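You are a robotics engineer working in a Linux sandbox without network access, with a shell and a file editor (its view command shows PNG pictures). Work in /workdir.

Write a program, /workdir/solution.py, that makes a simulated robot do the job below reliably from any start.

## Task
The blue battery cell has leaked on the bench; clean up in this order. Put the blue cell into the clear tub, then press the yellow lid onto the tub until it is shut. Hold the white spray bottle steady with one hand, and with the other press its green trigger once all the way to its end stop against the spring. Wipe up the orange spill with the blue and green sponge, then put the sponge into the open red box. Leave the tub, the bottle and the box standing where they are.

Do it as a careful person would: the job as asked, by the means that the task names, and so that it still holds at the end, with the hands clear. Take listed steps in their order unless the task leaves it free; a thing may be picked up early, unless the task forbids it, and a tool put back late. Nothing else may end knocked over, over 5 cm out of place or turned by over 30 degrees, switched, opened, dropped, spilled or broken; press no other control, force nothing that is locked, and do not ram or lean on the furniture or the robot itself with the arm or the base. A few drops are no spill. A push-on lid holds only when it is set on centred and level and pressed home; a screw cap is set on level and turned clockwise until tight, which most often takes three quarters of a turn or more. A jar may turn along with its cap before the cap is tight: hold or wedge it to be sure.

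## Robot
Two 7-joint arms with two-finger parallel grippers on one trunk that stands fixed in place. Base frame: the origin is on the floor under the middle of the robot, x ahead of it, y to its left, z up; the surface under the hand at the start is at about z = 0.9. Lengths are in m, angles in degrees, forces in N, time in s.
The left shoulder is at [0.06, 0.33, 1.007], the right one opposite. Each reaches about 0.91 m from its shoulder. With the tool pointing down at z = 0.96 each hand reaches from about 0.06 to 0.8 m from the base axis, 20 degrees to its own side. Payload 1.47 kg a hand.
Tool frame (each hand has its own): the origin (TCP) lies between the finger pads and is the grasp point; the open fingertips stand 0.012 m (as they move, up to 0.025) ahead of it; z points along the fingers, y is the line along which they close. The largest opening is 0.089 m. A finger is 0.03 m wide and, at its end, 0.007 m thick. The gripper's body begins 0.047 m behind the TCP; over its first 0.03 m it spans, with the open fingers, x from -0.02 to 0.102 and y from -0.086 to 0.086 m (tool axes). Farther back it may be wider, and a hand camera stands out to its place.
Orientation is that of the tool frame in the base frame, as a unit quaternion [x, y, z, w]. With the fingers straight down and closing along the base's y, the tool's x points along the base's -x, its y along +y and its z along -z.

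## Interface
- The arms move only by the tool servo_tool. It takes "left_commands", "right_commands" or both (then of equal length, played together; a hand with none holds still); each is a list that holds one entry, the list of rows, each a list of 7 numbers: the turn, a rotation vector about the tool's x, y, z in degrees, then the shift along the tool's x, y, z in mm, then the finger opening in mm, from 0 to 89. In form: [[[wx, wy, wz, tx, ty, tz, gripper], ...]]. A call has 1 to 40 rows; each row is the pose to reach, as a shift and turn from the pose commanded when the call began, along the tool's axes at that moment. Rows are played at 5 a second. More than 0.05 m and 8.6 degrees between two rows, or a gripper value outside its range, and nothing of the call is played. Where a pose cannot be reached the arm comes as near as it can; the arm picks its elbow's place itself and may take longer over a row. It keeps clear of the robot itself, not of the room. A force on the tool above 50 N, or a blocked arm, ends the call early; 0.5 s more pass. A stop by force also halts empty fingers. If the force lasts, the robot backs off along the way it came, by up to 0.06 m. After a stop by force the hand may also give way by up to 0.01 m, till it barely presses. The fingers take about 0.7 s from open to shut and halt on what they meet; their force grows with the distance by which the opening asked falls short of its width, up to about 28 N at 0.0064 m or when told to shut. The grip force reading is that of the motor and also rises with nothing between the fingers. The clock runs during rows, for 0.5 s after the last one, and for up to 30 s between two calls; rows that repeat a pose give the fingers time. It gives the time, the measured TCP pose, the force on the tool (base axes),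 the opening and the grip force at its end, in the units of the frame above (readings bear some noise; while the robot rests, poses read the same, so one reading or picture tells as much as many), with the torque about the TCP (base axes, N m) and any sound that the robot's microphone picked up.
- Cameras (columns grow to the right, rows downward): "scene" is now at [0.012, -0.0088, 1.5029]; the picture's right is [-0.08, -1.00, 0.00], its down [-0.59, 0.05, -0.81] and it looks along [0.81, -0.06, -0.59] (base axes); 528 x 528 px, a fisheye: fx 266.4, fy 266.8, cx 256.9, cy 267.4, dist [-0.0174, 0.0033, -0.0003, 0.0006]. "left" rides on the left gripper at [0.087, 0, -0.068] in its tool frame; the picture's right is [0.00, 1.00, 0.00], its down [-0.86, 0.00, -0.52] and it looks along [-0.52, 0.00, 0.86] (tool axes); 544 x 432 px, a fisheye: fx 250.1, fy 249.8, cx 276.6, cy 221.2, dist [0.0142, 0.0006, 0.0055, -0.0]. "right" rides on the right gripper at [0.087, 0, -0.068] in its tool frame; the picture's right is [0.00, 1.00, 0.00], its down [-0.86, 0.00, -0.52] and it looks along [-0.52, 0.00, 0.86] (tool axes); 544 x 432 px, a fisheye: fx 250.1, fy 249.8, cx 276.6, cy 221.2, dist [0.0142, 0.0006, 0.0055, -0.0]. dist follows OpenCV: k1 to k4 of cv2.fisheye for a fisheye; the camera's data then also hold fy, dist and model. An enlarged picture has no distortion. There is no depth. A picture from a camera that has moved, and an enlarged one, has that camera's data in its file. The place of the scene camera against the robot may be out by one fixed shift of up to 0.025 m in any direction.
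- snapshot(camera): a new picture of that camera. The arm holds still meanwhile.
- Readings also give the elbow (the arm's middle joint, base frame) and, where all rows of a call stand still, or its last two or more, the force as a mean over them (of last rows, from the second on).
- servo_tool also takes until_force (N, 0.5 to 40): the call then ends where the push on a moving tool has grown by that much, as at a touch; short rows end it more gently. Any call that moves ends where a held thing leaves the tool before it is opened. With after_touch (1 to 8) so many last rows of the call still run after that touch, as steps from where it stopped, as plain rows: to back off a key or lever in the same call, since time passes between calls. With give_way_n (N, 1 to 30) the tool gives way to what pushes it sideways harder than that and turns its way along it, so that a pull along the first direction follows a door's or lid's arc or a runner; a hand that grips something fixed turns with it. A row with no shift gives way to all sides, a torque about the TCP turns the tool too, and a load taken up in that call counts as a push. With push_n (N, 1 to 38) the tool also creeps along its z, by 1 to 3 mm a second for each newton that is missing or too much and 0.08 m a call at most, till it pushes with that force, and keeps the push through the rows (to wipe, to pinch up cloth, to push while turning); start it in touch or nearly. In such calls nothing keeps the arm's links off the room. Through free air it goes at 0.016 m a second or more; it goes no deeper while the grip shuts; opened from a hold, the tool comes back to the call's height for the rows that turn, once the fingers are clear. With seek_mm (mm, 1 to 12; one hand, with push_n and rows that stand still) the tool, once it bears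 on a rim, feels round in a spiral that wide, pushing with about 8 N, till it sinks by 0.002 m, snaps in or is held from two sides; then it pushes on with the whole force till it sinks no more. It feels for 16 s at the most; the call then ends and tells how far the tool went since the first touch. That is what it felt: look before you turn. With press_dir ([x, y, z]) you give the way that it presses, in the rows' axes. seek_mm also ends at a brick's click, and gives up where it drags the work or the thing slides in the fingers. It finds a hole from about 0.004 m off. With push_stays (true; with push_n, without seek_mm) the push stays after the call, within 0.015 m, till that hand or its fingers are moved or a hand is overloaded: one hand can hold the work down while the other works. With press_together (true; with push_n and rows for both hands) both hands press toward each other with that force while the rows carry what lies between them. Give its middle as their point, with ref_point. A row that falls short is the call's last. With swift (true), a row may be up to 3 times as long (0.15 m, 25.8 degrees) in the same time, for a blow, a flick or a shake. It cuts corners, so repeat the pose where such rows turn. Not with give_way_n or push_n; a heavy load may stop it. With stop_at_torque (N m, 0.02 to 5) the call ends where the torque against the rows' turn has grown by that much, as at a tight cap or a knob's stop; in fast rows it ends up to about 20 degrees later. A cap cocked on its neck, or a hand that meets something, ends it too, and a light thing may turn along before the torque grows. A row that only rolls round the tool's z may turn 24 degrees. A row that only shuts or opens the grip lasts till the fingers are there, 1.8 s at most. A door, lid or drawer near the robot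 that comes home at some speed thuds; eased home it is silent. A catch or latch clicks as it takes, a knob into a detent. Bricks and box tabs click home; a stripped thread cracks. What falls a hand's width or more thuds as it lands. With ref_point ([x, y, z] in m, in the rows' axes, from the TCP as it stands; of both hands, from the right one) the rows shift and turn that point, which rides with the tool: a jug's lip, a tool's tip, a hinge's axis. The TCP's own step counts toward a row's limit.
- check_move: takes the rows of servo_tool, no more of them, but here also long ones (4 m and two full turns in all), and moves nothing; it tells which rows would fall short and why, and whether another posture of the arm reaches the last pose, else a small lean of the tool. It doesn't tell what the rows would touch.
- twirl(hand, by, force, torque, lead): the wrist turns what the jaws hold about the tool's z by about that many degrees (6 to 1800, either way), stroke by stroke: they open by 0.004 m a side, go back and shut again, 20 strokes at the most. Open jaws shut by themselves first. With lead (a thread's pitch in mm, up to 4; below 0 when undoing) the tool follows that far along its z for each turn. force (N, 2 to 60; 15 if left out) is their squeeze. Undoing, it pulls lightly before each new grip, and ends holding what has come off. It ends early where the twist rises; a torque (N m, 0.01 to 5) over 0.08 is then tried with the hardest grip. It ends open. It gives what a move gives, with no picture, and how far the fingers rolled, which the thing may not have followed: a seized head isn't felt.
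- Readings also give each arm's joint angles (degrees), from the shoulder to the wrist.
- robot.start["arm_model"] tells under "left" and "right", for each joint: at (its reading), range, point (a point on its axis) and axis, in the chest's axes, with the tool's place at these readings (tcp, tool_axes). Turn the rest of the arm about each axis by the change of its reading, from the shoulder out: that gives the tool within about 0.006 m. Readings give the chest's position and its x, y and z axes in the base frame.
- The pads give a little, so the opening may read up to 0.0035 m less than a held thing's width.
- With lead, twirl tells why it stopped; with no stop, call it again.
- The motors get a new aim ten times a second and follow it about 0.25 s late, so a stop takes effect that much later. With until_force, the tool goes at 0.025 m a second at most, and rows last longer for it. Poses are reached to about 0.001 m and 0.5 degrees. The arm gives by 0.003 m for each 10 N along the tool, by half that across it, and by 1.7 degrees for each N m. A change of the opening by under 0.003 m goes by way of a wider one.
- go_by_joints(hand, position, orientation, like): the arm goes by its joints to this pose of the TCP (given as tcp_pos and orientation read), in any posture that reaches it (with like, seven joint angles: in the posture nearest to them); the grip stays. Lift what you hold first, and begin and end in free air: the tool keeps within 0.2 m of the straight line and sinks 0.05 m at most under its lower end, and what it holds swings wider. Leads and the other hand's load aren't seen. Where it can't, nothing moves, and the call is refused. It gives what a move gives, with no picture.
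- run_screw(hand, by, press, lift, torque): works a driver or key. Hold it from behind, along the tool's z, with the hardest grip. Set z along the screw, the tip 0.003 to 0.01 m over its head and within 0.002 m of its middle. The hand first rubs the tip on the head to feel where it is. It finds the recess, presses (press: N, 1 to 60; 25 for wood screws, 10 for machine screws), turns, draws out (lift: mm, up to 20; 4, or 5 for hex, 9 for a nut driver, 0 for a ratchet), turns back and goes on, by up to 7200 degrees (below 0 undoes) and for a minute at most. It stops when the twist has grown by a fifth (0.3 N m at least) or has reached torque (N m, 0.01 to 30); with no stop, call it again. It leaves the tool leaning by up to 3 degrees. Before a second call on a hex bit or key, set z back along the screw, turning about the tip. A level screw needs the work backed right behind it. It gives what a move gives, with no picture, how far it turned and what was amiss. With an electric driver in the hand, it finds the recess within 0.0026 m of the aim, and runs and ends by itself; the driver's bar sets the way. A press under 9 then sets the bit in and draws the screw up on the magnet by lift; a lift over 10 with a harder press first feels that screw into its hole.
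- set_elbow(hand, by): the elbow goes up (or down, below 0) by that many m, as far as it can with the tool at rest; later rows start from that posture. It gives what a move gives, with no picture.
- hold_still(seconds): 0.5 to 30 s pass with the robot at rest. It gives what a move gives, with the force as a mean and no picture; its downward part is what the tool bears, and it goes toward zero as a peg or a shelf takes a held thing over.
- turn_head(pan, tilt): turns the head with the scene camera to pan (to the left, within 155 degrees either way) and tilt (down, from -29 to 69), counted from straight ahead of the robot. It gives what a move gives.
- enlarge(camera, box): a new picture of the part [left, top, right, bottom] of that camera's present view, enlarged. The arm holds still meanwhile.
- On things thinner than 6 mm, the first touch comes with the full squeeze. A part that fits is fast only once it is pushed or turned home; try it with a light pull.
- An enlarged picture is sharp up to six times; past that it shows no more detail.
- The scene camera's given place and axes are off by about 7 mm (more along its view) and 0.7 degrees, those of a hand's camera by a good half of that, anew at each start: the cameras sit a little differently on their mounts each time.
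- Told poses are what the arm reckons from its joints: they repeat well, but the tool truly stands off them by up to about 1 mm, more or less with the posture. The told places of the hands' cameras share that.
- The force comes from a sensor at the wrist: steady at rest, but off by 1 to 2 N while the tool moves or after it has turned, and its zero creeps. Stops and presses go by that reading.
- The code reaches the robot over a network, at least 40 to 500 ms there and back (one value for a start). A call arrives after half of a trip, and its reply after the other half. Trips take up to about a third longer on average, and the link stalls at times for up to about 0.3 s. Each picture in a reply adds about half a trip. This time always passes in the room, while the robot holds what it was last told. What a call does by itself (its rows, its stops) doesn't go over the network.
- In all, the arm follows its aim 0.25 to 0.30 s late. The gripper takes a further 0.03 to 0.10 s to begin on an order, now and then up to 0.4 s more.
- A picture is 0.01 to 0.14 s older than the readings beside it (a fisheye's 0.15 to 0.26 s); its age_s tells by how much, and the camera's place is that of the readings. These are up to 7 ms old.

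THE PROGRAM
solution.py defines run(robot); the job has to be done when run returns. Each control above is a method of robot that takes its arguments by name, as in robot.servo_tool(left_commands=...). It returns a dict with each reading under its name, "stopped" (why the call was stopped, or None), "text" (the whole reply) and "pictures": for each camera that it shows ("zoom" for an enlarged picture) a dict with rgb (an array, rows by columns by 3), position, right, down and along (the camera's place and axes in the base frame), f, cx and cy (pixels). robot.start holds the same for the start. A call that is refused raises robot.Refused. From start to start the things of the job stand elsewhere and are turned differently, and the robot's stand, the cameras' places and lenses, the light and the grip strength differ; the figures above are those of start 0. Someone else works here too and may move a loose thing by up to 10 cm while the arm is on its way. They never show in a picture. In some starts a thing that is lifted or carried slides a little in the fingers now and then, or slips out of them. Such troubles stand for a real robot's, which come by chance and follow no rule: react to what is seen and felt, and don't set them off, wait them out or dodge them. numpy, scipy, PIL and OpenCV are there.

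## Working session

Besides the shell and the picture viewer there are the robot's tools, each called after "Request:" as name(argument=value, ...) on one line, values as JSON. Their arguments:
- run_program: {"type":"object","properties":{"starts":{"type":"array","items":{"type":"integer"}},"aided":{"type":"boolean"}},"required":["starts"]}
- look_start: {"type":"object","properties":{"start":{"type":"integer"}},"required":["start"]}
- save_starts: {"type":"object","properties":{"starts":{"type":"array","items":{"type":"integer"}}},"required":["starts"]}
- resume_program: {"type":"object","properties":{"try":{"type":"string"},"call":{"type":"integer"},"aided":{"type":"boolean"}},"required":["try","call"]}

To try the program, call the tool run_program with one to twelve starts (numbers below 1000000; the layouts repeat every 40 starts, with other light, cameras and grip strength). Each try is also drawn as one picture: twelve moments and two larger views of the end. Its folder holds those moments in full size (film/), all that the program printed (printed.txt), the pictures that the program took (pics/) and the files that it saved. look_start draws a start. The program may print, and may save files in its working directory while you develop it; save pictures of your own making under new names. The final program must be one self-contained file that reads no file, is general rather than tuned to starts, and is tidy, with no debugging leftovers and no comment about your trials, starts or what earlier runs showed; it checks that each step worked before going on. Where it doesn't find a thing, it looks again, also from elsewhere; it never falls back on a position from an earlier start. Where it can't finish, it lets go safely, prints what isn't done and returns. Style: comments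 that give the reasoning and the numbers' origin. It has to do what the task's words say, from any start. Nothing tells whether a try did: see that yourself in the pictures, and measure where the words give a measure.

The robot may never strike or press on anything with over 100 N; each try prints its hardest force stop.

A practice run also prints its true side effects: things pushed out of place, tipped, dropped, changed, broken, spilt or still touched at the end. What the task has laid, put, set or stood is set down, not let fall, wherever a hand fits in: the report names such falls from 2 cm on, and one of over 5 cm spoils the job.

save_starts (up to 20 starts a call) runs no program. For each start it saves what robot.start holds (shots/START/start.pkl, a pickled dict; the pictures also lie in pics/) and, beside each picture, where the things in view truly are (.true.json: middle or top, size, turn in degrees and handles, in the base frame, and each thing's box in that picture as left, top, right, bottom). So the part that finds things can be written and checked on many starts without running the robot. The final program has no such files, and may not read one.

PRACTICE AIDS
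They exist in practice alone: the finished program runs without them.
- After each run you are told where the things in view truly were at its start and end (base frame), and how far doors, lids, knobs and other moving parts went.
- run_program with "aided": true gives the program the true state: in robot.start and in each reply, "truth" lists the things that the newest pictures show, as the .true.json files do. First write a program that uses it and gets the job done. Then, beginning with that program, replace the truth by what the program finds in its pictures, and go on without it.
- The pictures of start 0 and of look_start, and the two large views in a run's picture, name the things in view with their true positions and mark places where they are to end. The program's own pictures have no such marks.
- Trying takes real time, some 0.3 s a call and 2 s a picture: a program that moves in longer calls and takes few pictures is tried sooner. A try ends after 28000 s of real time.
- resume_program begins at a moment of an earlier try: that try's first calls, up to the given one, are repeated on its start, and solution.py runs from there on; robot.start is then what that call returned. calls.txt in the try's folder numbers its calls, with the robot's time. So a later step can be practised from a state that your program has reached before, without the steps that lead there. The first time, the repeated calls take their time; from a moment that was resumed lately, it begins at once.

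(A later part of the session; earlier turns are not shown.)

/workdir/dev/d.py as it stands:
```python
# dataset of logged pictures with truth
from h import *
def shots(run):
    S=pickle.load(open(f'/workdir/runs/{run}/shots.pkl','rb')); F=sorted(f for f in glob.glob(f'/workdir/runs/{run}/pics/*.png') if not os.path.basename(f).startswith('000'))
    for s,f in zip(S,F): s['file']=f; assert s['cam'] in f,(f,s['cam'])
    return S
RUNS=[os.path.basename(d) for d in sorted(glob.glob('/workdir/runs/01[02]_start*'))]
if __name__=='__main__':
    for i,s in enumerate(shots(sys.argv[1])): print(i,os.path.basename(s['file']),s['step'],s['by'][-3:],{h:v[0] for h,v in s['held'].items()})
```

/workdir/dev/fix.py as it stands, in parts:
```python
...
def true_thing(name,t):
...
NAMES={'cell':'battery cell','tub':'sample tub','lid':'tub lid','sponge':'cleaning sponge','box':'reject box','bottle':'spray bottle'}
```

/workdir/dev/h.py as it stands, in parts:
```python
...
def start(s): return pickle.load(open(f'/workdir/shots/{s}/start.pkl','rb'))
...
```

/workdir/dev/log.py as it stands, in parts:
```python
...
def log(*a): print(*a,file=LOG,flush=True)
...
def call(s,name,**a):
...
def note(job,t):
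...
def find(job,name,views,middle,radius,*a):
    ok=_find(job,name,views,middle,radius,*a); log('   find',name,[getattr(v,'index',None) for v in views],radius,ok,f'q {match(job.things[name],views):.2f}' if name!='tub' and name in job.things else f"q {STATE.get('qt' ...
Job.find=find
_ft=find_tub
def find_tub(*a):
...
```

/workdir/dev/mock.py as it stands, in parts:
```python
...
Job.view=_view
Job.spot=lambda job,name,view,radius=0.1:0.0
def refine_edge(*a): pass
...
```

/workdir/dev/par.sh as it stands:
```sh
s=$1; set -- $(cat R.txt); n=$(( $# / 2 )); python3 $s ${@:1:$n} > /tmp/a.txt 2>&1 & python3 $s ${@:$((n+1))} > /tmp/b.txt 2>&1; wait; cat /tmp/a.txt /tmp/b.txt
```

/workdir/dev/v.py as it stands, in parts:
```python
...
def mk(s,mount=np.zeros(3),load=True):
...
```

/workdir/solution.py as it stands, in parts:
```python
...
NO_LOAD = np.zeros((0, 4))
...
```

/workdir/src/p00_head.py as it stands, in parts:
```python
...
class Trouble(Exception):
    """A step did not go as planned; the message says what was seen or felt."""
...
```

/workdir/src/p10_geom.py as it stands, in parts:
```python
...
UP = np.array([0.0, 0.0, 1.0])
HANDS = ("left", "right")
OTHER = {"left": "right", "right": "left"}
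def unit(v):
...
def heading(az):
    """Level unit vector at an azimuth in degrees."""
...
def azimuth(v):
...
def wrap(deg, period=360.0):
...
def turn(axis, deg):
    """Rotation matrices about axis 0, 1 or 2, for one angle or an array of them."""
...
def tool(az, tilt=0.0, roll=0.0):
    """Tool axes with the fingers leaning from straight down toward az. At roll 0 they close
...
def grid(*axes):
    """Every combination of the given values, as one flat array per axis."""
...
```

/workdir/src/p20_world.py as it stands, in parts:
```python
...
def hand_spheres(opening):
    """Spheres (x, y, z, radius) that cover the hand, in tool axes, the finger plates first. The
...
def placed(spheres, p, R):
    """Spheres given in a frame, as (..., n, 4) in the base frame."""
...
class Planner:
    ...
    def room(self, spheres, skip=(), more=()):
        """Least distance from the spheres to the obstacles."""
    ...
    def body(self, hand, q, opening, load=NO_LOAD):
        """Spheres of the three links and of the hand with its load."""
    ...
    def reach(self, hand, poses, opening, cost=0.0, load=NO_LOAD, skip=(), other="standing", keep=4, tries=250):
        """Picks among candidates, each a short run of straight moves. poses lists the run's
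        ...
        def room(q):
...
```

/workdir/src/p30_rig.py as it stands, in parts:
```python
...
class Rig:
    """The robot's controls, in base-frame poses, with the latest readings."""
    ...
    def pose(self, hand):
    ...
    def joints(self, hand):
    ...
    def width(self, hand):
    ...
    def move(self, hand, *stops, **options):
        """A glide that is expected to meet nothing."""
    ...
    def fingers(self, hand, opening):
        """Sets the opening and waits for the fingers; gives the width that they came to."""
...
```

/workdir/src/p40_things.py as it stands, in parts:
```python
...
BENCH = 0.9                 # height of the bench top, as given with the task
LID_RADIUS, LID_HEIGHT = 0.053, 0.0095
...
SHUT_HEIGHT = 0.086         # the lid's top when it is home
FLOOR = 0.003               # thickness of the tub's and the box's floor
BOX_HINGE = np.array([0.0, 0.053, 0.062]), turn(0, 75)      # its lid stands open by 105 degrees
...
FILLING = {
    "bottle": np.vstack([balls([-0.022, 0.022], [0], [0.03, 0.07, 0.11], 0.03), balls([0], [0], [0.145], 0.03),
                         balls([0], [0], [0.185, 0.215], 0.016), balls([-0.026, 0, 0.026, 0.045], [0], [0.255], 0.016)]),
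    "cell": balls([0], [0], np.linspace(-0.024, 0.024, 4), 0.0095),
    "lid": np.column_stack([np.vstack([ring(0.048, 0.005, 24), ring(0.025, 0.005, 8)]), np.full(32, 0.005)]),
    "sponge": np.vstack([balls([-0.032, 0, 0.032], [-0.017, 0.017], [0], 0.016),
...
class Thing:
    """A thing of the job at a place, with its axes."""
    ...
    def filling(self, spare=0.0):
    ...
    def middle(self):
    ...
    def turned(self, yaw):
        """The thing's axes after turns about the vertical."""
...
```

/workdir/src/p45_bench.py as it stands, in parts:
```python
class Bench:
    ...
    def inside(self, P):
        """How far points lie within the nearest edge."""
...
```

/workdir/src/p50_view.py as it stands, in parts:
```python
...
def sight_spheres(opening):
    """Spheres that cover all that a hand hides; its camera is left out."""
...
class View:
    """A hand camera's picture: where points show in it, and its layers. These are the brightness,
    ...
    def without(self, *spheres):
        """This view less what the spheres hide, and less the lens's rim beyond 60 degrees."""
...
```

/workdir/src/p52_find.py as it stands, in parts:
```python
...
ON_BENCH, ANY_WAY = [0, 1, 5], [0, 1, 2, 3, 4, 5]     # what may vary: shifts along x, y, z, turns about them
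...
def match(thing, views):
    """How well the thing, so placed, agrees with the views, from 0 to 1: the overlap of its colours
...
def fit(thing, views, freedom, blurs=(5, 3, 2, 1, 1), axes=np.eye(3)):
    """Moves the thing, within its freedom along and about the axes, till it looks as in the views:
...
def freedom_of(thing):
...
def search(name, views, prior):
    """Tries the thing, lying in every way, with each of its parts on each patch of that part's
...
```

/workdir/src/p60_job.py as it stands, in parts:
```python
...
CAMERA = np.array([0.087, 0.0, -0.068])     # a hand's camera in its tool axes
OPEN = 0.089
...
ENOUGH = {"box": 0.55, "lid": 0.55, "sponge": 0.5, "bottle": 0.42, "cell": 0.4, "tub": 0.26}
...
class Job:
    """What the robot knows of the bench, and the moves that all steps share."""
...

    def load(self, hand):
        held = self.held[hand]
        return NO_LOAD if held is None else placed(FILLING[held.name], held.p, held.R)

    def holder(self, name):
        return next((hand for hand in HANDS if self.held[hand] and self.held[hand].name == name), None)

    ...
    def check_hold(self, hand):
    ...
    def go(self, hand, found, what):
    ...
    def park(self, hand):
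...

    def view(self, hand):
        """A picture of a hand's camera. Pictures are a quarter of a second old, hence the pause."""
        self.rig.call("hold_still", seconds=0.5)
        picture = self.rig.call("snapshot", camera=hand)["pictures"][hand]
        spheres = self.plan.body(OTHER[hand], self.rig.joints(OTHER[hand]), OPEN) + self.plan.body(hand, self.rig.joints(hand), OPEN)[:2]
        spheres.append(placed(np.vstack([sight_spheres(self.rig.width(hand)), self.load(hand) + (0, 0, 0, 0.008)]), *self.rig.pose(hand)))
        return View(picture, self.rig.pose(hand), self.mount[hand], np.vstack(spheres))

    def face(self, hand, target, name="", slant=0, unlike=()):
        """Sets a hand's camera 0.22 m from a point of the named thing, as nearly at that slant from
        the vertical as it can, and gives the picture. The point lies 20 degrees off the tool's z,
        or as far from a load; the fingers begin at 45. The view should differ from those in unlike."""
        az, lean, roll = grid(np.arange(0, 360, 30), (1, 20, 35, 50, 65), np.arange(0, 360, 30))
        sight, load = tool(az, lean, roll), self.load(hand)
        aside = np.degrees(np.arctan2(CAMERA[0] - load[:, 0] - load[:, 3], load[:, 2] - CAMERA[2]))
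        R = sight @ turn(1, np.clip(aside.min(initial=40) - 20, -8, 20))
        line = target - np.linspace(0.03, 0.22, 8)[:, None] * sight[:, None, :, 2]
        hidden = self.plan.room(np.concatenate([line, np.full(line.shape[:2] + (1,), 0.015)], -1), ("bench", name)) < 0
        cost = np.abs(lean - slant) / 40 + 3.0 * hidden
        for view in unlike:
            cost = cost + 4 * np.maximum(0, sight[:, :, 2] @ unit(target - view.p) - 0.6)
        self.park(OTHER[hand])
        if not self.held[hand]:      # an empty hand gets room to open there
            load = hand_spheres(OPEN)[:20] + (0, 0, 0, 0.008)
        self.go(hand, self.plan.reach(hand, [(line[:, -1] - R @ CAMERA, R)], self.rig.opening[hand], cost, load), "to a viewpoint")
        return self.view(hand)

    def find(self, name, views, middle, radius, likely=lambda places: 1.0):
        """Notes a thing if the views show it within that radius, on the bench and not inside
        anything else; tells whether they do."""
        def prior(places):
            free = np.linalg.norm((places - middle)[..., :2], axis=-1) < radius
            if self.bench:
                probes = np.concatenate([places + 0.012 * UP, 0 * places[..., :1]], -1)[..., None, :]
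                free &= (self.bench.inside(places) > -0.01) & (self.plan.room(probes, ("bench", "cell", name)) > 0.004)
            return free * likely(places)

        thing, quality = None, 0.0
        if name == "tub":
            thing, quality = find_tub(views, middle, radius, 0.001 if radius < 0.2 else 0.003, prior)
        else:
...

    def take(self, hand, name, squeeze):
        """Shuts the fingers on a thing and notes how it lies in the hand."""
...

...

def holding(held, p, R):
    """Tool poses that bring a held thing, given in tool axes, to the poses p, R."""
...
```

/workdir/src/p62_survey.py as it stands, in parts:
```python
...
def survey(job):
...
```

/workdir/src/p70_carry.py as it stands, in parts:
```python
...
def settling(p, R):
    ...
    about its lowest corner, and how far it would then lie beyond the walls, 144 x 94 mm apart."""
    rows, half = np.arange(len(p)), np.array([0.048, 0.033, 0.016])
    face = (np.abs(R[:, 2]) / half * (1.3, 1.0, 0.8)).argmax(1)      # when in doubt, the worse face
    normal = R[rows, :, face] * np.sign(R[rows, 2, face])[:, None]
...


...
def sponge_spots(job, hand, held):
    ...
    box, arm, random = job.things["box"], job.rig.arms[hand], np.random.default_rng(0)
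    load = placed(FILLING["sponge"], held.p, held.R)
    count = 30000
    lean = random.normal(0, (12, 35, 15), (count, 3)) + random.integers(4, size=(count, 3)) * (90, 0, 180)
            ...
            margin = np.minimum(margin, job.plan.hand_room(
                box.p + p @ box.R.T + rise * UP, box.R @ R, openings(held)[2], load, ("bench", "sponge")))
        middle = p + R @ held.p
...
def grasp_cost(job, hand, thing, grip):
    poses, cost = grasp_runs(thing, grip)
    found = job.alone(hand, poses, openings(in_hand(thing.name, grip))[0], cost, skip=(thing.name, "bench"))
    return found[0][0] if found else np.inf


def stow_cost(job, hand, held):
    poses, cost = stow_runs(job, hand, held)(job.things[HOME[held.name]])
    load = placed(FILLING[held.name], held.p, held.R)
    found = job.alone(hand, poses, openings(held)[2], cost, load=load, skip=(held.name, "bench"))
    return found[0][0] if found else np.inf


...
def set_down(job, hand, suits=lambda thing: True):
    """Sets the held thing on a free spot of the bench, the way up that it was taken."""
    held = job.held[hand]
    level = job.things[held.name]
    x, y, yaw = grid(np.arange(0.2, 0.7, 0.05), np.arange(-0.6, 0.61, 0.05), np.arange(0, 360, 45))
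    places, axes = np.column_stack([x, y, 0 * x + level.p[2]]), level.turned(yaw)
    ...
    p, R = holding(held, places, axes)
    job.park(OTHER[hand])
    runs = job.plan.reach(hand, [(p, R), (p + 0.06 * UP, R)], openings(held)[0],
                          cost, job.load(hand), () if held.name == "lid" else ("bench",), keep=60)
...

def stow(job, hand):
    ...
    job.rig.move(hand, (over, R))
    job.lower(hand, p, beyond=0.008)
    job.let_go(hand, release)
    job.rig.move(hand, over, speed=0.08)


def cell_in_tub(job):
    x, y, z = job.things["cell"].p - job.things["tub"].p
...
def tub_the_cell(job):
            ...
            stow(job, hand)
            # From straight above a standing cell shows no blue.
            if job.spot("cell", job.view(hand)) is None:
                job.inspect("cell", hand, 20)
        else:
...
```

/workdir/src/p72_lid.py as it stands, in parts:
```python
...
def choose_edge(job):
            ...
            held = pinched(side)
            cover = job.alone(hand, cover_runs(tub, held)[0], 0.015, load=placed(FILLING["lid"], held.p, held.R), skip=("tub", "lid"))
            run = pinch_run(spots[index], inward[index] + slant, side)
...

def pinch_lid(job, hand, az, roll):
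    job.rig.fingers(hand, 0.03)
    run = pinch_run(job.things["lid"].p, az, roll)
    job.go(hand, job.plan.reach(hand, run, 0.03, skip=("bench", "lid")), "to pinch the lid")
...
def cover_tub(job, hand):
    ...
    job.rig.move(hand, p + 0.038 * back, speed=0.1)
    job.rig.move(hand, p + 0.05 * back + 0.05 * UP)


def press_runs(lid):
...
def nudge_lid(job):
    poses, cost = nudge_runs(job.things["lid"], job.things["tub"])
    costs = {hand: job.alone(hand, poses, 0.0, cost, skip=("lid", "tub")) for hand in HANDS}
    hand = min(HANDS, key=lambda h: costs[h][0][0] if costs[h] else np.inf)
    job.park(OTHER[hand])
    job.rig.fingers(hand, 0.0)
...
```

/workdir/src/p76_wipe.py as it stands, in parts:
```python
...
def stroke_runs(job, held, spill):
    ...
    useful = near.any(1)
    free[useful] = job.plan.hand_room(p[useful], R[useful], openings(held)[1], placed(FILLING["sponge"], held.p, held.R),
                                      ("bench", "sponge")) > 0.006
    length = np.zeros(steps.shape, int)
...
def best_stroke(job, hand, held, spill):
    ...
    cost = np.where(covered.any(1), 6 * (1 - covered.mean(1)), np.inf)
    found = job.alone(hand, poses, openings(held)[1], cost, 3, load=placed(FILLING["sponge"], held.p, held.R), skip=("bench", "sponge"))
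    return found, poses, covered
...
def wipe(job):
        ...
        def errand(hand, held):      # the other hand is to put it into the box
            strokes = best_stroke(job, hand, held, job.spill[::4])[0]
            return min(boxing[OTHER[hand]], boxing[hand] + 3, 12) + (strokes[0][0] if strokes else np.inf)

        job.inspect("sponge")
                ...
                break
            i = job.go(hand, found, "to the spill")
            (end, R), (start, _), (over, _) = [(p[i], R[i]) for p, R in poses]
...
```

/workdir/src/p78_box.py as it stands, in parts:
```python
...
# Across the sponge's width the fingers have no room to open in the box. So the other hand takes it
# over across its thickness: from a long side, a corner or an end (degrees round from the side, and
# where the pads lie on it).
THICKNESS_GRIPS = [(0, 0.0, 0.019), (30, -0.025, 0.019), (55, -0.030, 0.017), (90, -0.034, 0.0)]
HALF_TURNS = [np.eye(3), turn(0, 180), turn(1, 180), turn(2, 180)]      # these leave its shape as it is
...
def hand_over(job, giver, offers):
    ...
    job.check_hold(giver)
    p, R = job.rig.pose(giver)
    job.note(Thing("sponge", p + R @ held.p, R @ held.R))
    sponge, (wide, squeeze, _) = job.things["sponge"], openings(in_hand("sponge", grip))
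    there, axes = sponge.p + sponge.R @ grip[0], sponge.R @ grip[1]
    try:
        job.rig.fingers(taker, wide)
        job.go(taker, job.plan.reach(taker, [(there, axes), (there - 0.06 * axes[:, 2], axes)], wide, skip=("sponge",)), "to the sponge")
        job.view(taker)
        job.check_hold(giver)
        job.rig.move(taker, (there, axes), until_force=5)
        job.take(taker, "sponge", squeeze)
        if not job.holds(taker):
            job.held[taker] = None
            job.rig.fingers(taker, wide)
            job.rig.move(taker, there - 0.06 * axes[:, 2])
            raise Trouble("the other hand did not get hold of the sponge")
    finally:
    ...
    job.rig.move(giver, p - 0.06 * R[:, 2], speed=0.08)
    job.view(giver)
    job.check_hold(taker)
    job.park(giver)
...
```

```bash
cd /workdir && cat > dev/ed.py <<'E'
def sub(f,a,b):
    f=f if '/' in f else __import__('glob').glob(f'/workdir/src/{f}*')[0]
    s=open(f).read(); assert s.count(a)==1,(f,s.count(a),a); open(f,'w').write(s.replace(a,b))
def between(f,a,z,b):
    """replace from marker a up to (not including) marker z"""
    f=f if '/' in f else __import__('glob').glob(f'/workdir/src/{f}*')[0]
    s=open(f).read(); i=s.index(a); j=s.index(z,i+1) if z else len(s); open(f,'w').write(s[:i]+b+s[j:])
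E
cd dev && python3 - <<'E'
from ed import *
between('p60','    def load(self, hand):','    def holder','''    def load(self, hand):
        return self.held[hand].filling() if self.held[hand] else NO_LOAD

''')
between('p60','    def view(self, hand):','    def take(','''    def view(self, hand):
        """A picture of a hand's camera. Pictures are a quarter of a second old, hence the pause."""
        self.rig.call("hold_still", seconds=0.5)
        picture = self.rig.call("snapshot", camera=hand)["pictures"][hand]
        (p, R), other = self.rig.pose(hand), OTHER[hand]
        return View(picture, (p, R), self.mount[hand]).without(
            *self.plan.body(other, self.rig.joints(other), self.rig.width(other)), *self.plan.body(hand, self.rig.joints(hand), OPEN)[:2],
            placed(np.vstack([sight_spheres(self.rig.width(hand)), self.load(hand) + (0, 0, 0, 0.008)]), p, R))

    def viewpoints(self, hand, target, name, slant, unlike):
        """Tool poses that set the camera 0.22 m from a point of the named thing, their costs, and the
        room that the hand needs. The point lies 20 degrees off the tool's z, or as far from a load;
        the fingers begin at 45. The view should have that slant and differ from those in unlike."""
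        az, lean, roll = grid(np.arange(0, 360, 30), (1, 20, 35, 50, 65), np.arange(0, 360, 30))
        sight, load = tool(az, lean, roll), self.load(hand)
        aside = np.degrees(np.arctan2(CAMERA[0] - load[:, 0] - load[:, 3], load[:, 2] - CAMERA[2]))
        R = sight @ turn(1, np.clip(aside.min(initial=40) - 20, -8, 20))
        line = target - np.linspace(0.03, 0.22, 8)[:, None] * sight[:, None, :, 2]
        hidden = self.plan.room(np.concatenate([line, np.full(line.shape[:2] + (1,), 0.015)], -1),
                                ("bench",) if name == "box" else ("bench", name)) < 0
        cost = ((lean - slant) / 30) ** 2 + 4.0 * hidden
        if name == "bottle":      # from behind, its white head hides the green parts
            cost += 6 * np.maximum(0, heading(az) @ self.things[name].R[:, 0] - 0.3)
        for view in unlike:
            cost += 6 * np.maximum(0, sight[:, :, 2] @ unit(target - view.p) - 0.65)
        # An empty hand gets room to open there.
        return [(line[:, -1] - R @ CAMERA, R)], cost, load if self.held[hand] else hand_spheres(OPEN)[:20] + (0, 0, 0, 0.008)

    def face(self, hand, target, name="", slant=0, unlike=()):
        """A close view of a point, by this hand unless the other one gets a clearly better one."""
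        def price(h):
            poses, cost, load = self.viewpoints(h, target, name, slant, unlike)
            return cheapest(self.alone(h, poses, self.rig.opening[h], cost, load=load))

        own = price(hand)
        if own > 2 and price(OTHER[hand]) < own - 1.5:
            hand = OTHER[hand]
        poses, cost, load = self.viewpoints(hand, target, name, slant, unlike)
        self.park(OTHER[hand])
        self.go(hand, self.plan.reach(hand, poses, self.rig.opening[hand], cost, load), "to a viewpoint")
        return self.view(hand)

    def unmixed(self, name, views):
        """The views less the other things, which may hide the named one or share its colours."""
        others = [self.things[other].filling(0.006) for other in FILLING if other != name and other in self.plan.obstacles]
        return [view.without(*others) for view in views]

    def find(self, name, views, middle, radius, likely=lambda places: 1.0):
        """Notes a thing if the views show it within that radius, on the bench and not inside
        anything else; tells whether they do."""
        def prior(places):
            free = np.linalg.norm((places - middle)[..., :2], axis=-1) < radius
            if self.bench:
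                probes = np.concatenate([places + 0.012 * UP, 0 * places[..., :1]], -1)[..., None, :]
                free &= (self.bench.inside(places) > -0.01) & (self.plan.room(probes, ("bench", "cell", name)) > 0.004)
            return free * likely(places)

        views = self.unmixed(name, views)
        thing, quality = find_tub(views, middle, radius, 0.001 if radius < 0.2 else 0.003, prior) if name == "tub" else search(name, views, prior)
        if quality > ENOUGH[name]:
            self.note(thing)
        return quality > ENOUGH[name]

    def spot(self, name, view):
        """Whether a close view shows a thing within 2 cm of where it was; if so, its place is corrected."""
        before = self.things[name]
        if name == "tub":
            return self.find(name, [view], before.p, 0.02)
        views = self.unmixed(name, [view])
        thing = fit(before, views, freedom_of(before))
        if match(thing, views) < ENOUGH[name] or np.linalg.norm(thing.p - before.p) > 0.02:
            return False
        if name in ("box", "bottle"):      # one view leaves their places open, so the last three count
            views += before.views[:2]
            thing = fit(thing, views, ON_BENCH)
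            thing.views = views
        self.note(thing)
        return True

    def inspect(self, name, hand=None, slant=0, unlike=()):
        """Looks at a thing from close by, and gives the picture that shows it. Someone may have moved
        it by up to 10 cm; but a new place counts only if two views from different sides agree on it."""
        vain = []
        for _ in range(4):
            target = self.things[name].middle()
            view = self.face(hand or self.nearer(target), target, name, max(slant, 25 * len(vain[:1])), [*unlike, *vain])
            if self.spot(name, view):
                return view
            vain.append(view)
            if len(vain) > 1 and self.find(name, vain[-2:], target, 0.125):
                vain = []
        raise Trouble(f"the {name} is not where it was")

    def approach(self, hand, name, runs, opening, skip):
        """runs(thing) offers runs of poses at a thing, and their costs. Goes to the last pose of
        the best and looks once more from there, since someone may have moved the thing meanwhile;
        gives the run as that look corrects it. If the thing does not show where it was, it is
        inspected anew; if it then turns out to have stayed, it was only hidden."""
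        stayed = False
        for _ in range(4):
            self.park(OTHER[hand])
            before = self.things[name]
            poses, cost = runs(before)
            i = self.go(hand, self.plan.reach(hand, poses, opening, cost, self.load(hand), skip), f"to the {name}")
            if not self.spot(name, self.view(hand)) and not stayed:
                self.inspect(name, hand, 50 if name == "bottle" else 20)
                stayed = np.linalg.norm(self.things[name].p - before.p) < 0.01
            elif np.trace(before.R.T @ self.things[name].R) > 2.95:      # turned by under 13 degrees
                return [(p[i], R[i]) for p, R in runs(self.things[name])[0]]
        raise Trouble(f"the {name} does not stay put")

''')
sub('p60','''def holding(held''','''def cheapest(found):
    return found[0][0] if found else np.inf


def holding(held''')
sub('p70','''    found = job.alone(hand, poses, openings(in_hand(thing.name, grip))[0], cost, skip=(thing.name, "bench"))
    return found[0][0] if found else np.inf
''','''    return cheapest(job.alone(hand, poses, openings(in_hand(thing.name, grip))[0], cost, skip=(thing.name, "bench")))
''')
sub('p70','''    load = placed(FILLING[held.name], held.p, held.R)
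    found = job.alone(hand, poses, openings(held)[2], cost, load=load, skip=(held.name, "bench"))
    return found[0][0] if found else np.inf
''','''    return cheapest(job.alone(hand, poses, openings(held)[2], cost, load=held.filling(), skip=(held.name, "bench")))
''')
sub('p70','''    load = placed(FILLING["sponge"], held.p, held.R)
    count''','''    count''')
sub('p70','openings(held)[2], load, ("bench", "sponge")))','openings(held)[2], held.filling(), ("bench", "sponge")))')
sub('p70','''    rows, half = np.arange(len(p)), np.array([0.048, 0.033, 0.016])
    face = (np.abs(R[:, 2]) / half * (1.3, 1.0, 0.8))''','''    rows, half = np.arange(len(p)), SPONGE_HALF
    face = (np.abs(R[:, 2]) / half * (1.3, 1.0, 0.8))''')
sub('p40','FLOOR = 0.003 ','SPONGE_HALF = np.array([0.048, 0.033, 0.016])\nFLOOR = 0.003 ')
sub('p70','''    """Sets the held thing on a free spot of the bench, the way up that it was taken."""
    held = job.held[hand]
    level = job.things[held.name]
''','''    """Sets the held thing on a free spot of the bench, the way up that it was taken; the sponge,
    which may have changed hands, goes on the face that is turned away from the fingers."""
    held, level = job.held[hand], job.things[job.held[hand].name]
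    if held.name == "sponge":
        face = (np.abs(held.R[2]) / SPONGE_HALF).argmax()
        level = Thing("sponge", (BENCH + SPONGE_HALF[face]) * UP, Rotation.align_vectors(-UP, held.R[2] * np.eye(3)[face])[0].as_matrix())
''')
sub('p70','''    job.lower(hand, p, beyond=0.008)
    job.let_go(hand, release)
''','''    job.lower(hand, p, beyond=0.008)
    if (job.rig.pose(hand)[0] + R @ held.p)[2] > BENCH + 0.065:      # it would sink by more than 45 mm
        job.rig.move(hand, over, speed=0.08)
        raise Trouble(f"the {held.name} does not go down into the {HOME[held.name]}")
    job.let_go(hand, release)
''')
sub('p70','''            # From straight above a standing cell shows no blue.
            if job.spot("cell", job.view(hand)) is None:
''','''            if not job.spot("cell", job.view(hand)):      # from straight above a standing cell shows no blue
''')
sub('p72','load=placed(FILLING["lid"], held.p, held.R)','load=held.filling()')
sub('p72','''    job.rig.move(hand, p + 0.05 * back + 0.05 * UP)
''','''    job.rig.move(hand, p + 0.05 * back + 0.05 * UP)
    job.note(Thing("lid", job.things["tub"].p + (SHUT_HEIGHT - LID_HEIGHT + 0.002) * UP, np.eye(3)))
''')
sub('p72','''    costs = {hand: job.alone(hand, poses, 0.0, cost, skip=("lid", "tub")) for hand in HANDS}
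    hand = min(HANDS, key=lambda h: costs[h][0][0] if costs[h] else np.inf)
''','''    hand = min(HANDS, key=lambda h: cheapest(job.alone(h, poses, 0.0, cost, skip=("lid", "tub"))))
''')
sub('p76','''openings(held)[1], placed(FILLING["sponge"], held.p, held.R),
                                      ("bench", "sponge")) > 0.006''','''openings(held)[1], held.filling(), ("bench", "sponge")) > 0.006''')
sub('p76','load=placed(FILLING["sponge"], held.p, held.R)','load=held.filling()')
sub('p76','''            strokes = best_stroke(job, hand, held, job.spill[::4])[0]
            return min(boxing[OTHER[hand]], boxing[hand] + 3, 12) + (strokes[0][0] if strokes else np.inf)
''','''            return min(boxing[OTHER[hand]], boxing[hand] + 3, 12) + cheapest(best_stroke(job, hand, held, job.spill[::4])[0])
''')
sub('p78','''from a long side, a corner or an end (degrees round from the side, and
# where the pads lie on it).
THICKNESS_GRIPS = [(0, 0.0, 0.019), (30, -0.025, 0.019), (55, -0.030, 0.017), (90, -0.034, 0.0)]''','''from an end or a corner (degrees round from a long side, and where the
# pads' middle lies on it).
THICKNESS_GRIPS = [(90, -0.039, 0.0), (55, -0.033, 0.020), (30, -0.027, 0.021)]''')
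between('p78','    p, R = job.rig.pose(giver)\n','        job.take(taker','''    p, R = job.rig.pose(giver)
    job.note(Thing("sponge", p + R @ held.p, R @ held.R))
    sponge, (wide, squeeze, _) = job.things["sponge"], openings(in_hand("sponge", grip))
    there, axes = sponge.p + sponge.R @ grip[0], sponge.R @ grip[1]
    try:
        job.rig.fingers(taker, wide)
        job.go(taker, job.plan.reach(taker, [(there, axes), (there - 0.06 * axes[:, 2], axes)], wide, skip=("sponge",)), "to the sponge")
        # Between the pads the sponge may have slid or turned.
        views = [job.view(taker)]
        seen = fit(sponge, views, [0, 2, 4], axes=R)
        if match(seen, views) > max(match(sponge, views) + 0.15, ENOUGH["sponge"]):
            job.note(seen)
            there, axes = seen.p + seen.R @ grip[0], seen.R @ grip[1]
        job.check_hold(giver)
        job.rig.move(taker, (there - 0.05 * axes[:, 2], axes), there, until_force=5)
''')
sub('p78','''    job.view(giver)
''','')
sub('log.py'.replace('log.py','/workdir/dev/log.py'),'''_ft=find_tub''','''_spot=Job.spot
def spot(job,name,view):
    ok=_spot(job,name,view)
    if name!='tub': log('   spot',name,view.index,ok,f'q {match(job.things[name],job.unmixed(name,[view])):.2f}')
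    return ok
Job.spot=spot
_ft=find_tub''')
sub('/workdir/dev/log.py','match(job.things[name],views)','match(job.things[name],job.unmixed(name,views))')
sub('/workdir/dev/mock.py','Job.spot=lambda job,name,view,radius=0.1:0.0','Job.spot=lambda job,name,view:True\ndef fit(t,*a,**k): return t\ndef match(*a): return 1')
E
cat s4.py s2.py; grep -n "slices\|\[:20\]\|\[:-2\]\|\[:12\]\|\[12:\]" ../src/*.py
```

```text
from s2 import *
from t8 import err
for r in sys.argv[1:]:
    S,V=load(r); W=V[::3]; T=S[-1]['truth']
    if 'tub lid' not in T: T['tub lid']={'centre':[*{'0':(0.88,-0.2),'21':(0.83,-0.25)}[r[9:]],0.905],'yaw':90,'foot_top_z':[0.9,0.91]}
    out=[]; F={}; t0=time.time()
    P,G=(np.vstack(c) for c in zip(*[edge_points(V[k:k+3]) for k in range(0,12,3)]))
    o,R=dev_frame(T['tub lid']); prior=within_reach
    for k in ('box','lid','sponge','cell','bottle','tub'):
        if k=='lid': sp=F['box'].p; near=lambda p:1/(1+((p-sp)[...,:2]**2).sum(-1)/0.8**2); prior=near
        if k=='cell':
            B=find_bench(W,np.array([t.p for t in F.values()]),G); prior=lambda p:near(p)*(B.inside(p)>-0.01)
            pl,wet=find_spill(W,np.array([0.4,0,0]),0.8,0.004); lab,n=ndimage.label(wet&(B.inside(pl)>0)); sz=np.bincount(lab.ravel())[1:]; sp=pl[lab==1+sz.argmax()].mean(0)
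            out.append(f'spill {((sp-o)@R)[:2].round(3)} {np.sort(sz)[::-1][:3]}')
        t1=time.time()
        t,q=search(k,W,prior) if k!='tub' else find_tub(W,np.array([0.4,0,0]),0.8,0.003,prior)
        F[k]=t; out.append(f"{k} {err(t,true_thing(k,T[NAMES[k]]))} q{q:.2f}" if t else k+' none')
    C=(B.p+(np.array([[1,1,0],[-1,1,0],[-1,-1,0],[1,-1,0]])*[*B.half,0])@B.R.T-o)@R
    print(r[9:],' | '.join(out),f'{time.time()-t0:.0f}s\n    bench yaw {wrap(azimuth(B.R[:,0])-azimuth(R[:,0]),90):.1f}',np.round(1000*(np.sort(C[:,:2],0).reshape(2,2,2).mean(1).T.ravel()-[.3,1.1,-.55,.85])),flush=True)
from v import *
def load(r):
    S=shots(r); V=[mk(s) for s in S]
    for h in HANDS:
        own=[v for v,s in zip(V,S) if s['cam']==h]; m=mount_error(own)
        for v in own: v.p=v.p+v.tool[1]@m
    return S,V
if __name__=='__main__':
  ims=[]
  for r in sys.argv[1:]:
    S,V=load(r)
    for k in range(0,12,3):
        t=time.time(); P=edge_points(V[k:k+3]); best,sure,hid,m,rv=edge_points.debug; print(len(P),time.time()-t)
        z=np.zeros(sure.shape); z[sure]=P[:,2]
        c=cv2.applyColorMap(np.clip((z-0.85)/0.4*255,0,255).astype(np.uint8),cv2.COLORMAP_JET)
        im=(V[k].rgb[::2,::2].mean(-1,keepdims=True)*[.5,.5,.5]).astype(np.uint8); im[sure]=c[sure]; ims.append(cv2.resize(im,None,fx=1.7,fy=1.7,interpolation=0))
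  mont(ims,'/tmp/m.png',4)
../src/p20_world.py:101:        return room.reshape(spheres.shape[:-2])
../src/p20_world.py:116:        near, rest = placed(np.vstack([own[:12], load]), p, R), placed(own[12:], p, R)
../src/p50_view.py:12:    spheres = hand_spheres(opening)[:-2]
../src/p50_view.py:13:    return np.vstack([spheres, spheres[:20] * (0, 1, 1, 1)]) + (0, 0, 0, 0.006)
../src/p60_job.py:118:        return [(line[:, -1] - R @ CAMERA, R)], cost, load if self.held[hand] else hand_spheres(OPEN)[:20] + (0, 0, 0, 0.008)
```

```bash
cd /workdir/dev && python3 - <<'E'
from ed import *
sub('p76','''            i = job.go(hand, found, "to the spill")''','''            job.park(OTHER[hand])
            i = job.go(hand, found, "to the spill")''')
sub('p72','''def pinch_lid(job, hand, az, roll):
''','''def pinch_lid(job, hand, az, roll):
    job.park(OTHER[hand])
''')
E
cat > sv.py <<'E'
# replay of the survey on logged pictures: python3 sv.py run...
from v import *
import traceback
def err(t,T): return f"{np.round(1000*(t.p-T.p)[:2]).astype(int)}"+(f"{wrap(azimuth(t.R[:,0])-azimuth(T.R[:,0]),180 if t.name=='sponge' else 360):+.0f}" if t.name in('box','bottle','sponge') else '')
class Bot:
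    def __init__(s,st): s.start=st
Rig.fingers=lambda *a:0
Q={}
_s=search
def search(name,views,prior):
    r=_s(name,views,prior); Q[name]=r[1]; return r
_t=find_tub
def find_tub(*a):
    r=_t(*a); Q['tub']=r[1]; return r
def replay(r,first=0):
    global look_round
    S=shots(r)[first:first+12]; V=[mk(s) for s in S]
    look_round=lambda job:{h:[v for v,s in zip(V,S) if s['cam']==h] for h in HANDS}
    job=Job(Bot(start(int(r.split('start')[1])%40))); note=''
    try: survey(job)
    except Trouble as e: note=str(e)
    return job,S,V,note
if __name__=='__main__':
  for r in sys.argv[1:]:
    t0=time.time(); job,S,V,note=replay(r); T=S[-1]['truth']
    print(r,*[f"{k} {err(t,true_thing(k,T[NAMES[k]])) if NAMES[k] in T else ''} q{Q[k]:.2f} |" for k,t in job.things.items()],note,{k:round(float(q),2) for k,q in Q.items() if k not in job.things} or '',f'{time.time()-t0:.0f}s',flush=True)
E
ls ../runs | grep -E "^01[34]" > R.txt; sh par.sh sv.py
```

```text
Traceback (most recent call last):
  File "/workdir/src/p30_rig.py", line 16, in call
    reply = getattr(self.robot, name)(**arguments)
            ~~~~~~~^^^^^^^^^^^^^^^^^^
AttributeError: 'Bot' object has no attribute 'go_by_joints'

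During handling of the above exception, another exception occurred:

Traceback (most recent call last):
  File "/workdir/dev/sv.py", line 25, in <module>
    t0=time.time(); job,S,V,note=replay(r); T=S[-1]['truth']
                                 ~~~~~~^^^
  File "/workdir/dev/sv.py", line 20, in replay
    try: survey(job)
         ~~~~~~^^^^^
  File "/workdir/src/p62_survey.py", line 58, in survey
    own = look_round(job)
  File "/workdir/src/p62_survey.py", line 37, in look_round
    views = {hand: near_lookout(job, hand, drift) for hand in sorted(HANDS, key=lambda h: -abs(job.rig.pose(h)[0][1]))}
                   ~~~~~~~~~~~~^^^^^^^^^^^^^^^^^^
  File "/workdir/src/p62_survey.py", line 21, in near_lookout
    return scan(job, hand, cameras, tool(az), np.abs(az) / 30 + 5 * (y - x))
  File "/workdir/src/p62_survey.py", line 9, in scan
    i = job.go(hand, found, "to a lookout")
  File "/workdir/src/p60_job.py", line 67, in go
    if all(self.rig.swing(hand, q) for q in way):
       ~~~^^^^^^^^^^^^^^^^^^^^^^^^^^^^^^^^^^^^^^
  File "/workdir/src/p60_job.py", line 67, in <genexpr>
    if all(self.rig.swing(hand, q) for q in way):
           ~~~~~~~~~~~~~~^^^^^^^^^
  File "/workdir/src/p30_rig.py", line 87, in swing
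    stopped = self.call("go_by_joints", hand=hand, position=p.tolist(), like=q.tolist(),
              ~~~~~~~~~^^^^^^^^^^^^^^^^^^^^^^^^^^^^^^^^^^^^^^^^^^^^^^^^^^^^^^^^^^^^^^^^^
  File "/workdir/src/p30_rig.py", line 17, in call
    except self.robot.Refused as refusal:
           ^^^^^^^^^^^^^^^^^^
AttributeError: 'Bot' object has no attribute 'Refused'
Traceback (most recent call last):
  File "/workdir/src/p30_rig.py", line 16, in call
    reply = getattr(self.robot, name)(**arguments)
            ~~~~~~~^^^^^^^^^^^^^^^^^^
AttributeError: 'Bot' object has no attribute 'go_by_joints'

During handling of the above exception, another exception occurred:

Traceback (most recent call last):
  File "/workdir/dev/sv.py", line 25, in <module>
    t0=time.time(); job,S,V,note=replay(r); T=S[-1]['truth']
                                 ~~~~~~^^^
  File "/workdir/dev/sv.py", line 20, in replay
    try: survey(job)
         ~~~~~~^^^^^
  File "/workdir/src/p62_survey.py", line 58, in survey
    own = look_round(job)
  File "/workdir/src/p62_survey.py", line 37, in look_round
    views = {hand: near_lookout(job, hand, drift) for hand in sorted(HANDS, key=lambda h: -abs(job.rig.pose(h)[0][1]))}
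                   ~~~~~~~~~~~~^^^^^^^^^^^^^^^^^^
  File "/workdir/src/p62_survey.py", line 21, in near_lookout
    return scan(job, hand, cameras, tool(az), np.abs(az) / 30 + 5 * (y - x))
  File "/workdir/src/p62_survey.py", line 9, in scan
    i = job.go(hand, found, "to a lookout")
  File "/workdir/src/p60_job.py", line 67, in go
    if all(self.rig.swing(hand, q) for q in way):
       ~~~^^^^^^^^^^^^^^^^^^^^^^^^^^^^^^^^^^^^^^
  File "/workdir/src/p60_job.py", line 67, in <genexpr>
    if all(self.rig.swing(hand, q) for q in way):
           ~~~~~~~~~~~~~~^^^^^^^^^
  File "/workdir/src/p30_rig.py", line 87, in swing
    stopped = self.call("go_by_joints", hand=hand, position=p.tolist(), like=q.tolist(),
              ~~~~~~~~~^^^^^^^^^^^^^^^^^^^^^^^^^^^^^^^^^^^^^^^^^^^^^^^^^^^^^^^^^^^^^^^^^
  File "/workdir/src/p30_rig.py", line 17, in call
    except self.robot.Refused as refusal:
           ^^^^^^^^^^^^^^^^^^
AttributeError: 'Bot' object has no attribute 'Refused'
```

```bash
cd /workdir; wc -l src/*.py; ls dev; cat dev/sv.py; cat dev/ub.sh; cat dev/par.sh
```

```text
    19 src/p00_head.py
   146 src/p10_geom.py
   252 src/p20_world.py
    96 src/p30_rig.py
    71 src/p40_things.py
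    33 src/p45_bench.py
   114 src/p50_view.py
   130 src/p52_find.py
    29 src/p54_tub.py
    93 src/p56_room.py
   237 src/p60_job.py
    81 src/p62_survey.py
   230 src/p70_carry.py
   201 src/p72_lid.py
    98 src/p74_spray.py
    81 src/p76_wipe.py
   115 src/p78_box.py
    58 src/p90_main.py
  2084 total
R.txt
a.txt
ab.sh
aid.py
b.txt
cal.pkl
cal.py
cal2.py
d.py
e1.py
e2.py
e3.py
e4.py
e5.py
ed.py
fix.py
g1.py
h.py
k0.py
k1.py
lib0.py
log.py
m.png
m2.png
m2.py
mock.py
mont.py
o1.py
o2.py
out.sh
par.sh
rp.py
s1.py
s10.py
s2.py
s3.py
s4.py
s5.py
s6.py
s7.py
s8.py
s9.py
spills.pkl
spills.py
sv.py
t.py
t10.py
t3.py
t5.py
t6.py
t7.py
t8.py
t9.py
tab.py
tail.py
trig.py
u1.py
u2.py
u3.py
u4.py
u5.py
u6.py
ub.sh
v.py
xb.sh
xlib.py
# replay of the survey on logged pictures: python3 sv.py run...
from v import *
import traceback
def err(t,T): return f"{np.round(1000*(t.p-T.p)[:2]).astype(int)}"+(f"{wrap(azimuth(t.R[:,0])-azimuth(T.R[:,0]),180 if t.name=='sponge' else 360):+.0f}" if t.name in('box','bottle','sponge') else '')
class Bot:
    def __init__(s,st): s.start=st
Rig.fingers=lambda *a:0
Q={}
_s=search
def search(name,views,prior):
    r=_s(name,views,prior); Q[name]=r[1]; return r
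_t=find_tub
def find_tub(*a):
    r=_t(*a); Q['tub']=r[1]; return r
def replay(r,first=0):
    global look_round
    S=shots(r)[first:first+12]; V=[mk(s) for s in S]
    look_round=lambda job:{h:[v for v,s in zip(V,S) if s['cam']==h] for h in HANDS}
    job=Job(Bot(start(int(r.split('start')[1])%40))); note=''
    try: survey(job)
    except Trouble as e: note=str(e)
    return job,S,V,note
if __name__=='__main__':
  for r in sys.argv[1:]:
    t0=time.time(); job,S,V,note=replay(r); T=S[-1]['truth']
    print(r,*[f"{k} {err(t,true_thing(k,T[NAMES[k]])) if NAMES[k] in T else ''} q{Q[k]:.2f} |" for k,t in job.things.items()],note,{k:round(float(q),2) for k,q in Q.items() if k not in job.things} or '',f'{time.time()-t0:.0f}s',flush=True)
cd /workdir; cat src/p*.py dev/fix.py dev/log.py $1 > solution.py; python3 -c "import ast;ast.parse(open('/workdir/solution.py').read())"
s=$1; set -- $(cat R.txt); n=$(( $# / 2 )); python3 $s ${@:1:$n} > /tmp/a.txt 2>&1 & python3 $s ${@:$((n+1))} > /tmp/b.txt 2>&1; wait; cat /tmp/a.txt /tmp/b.txt
```

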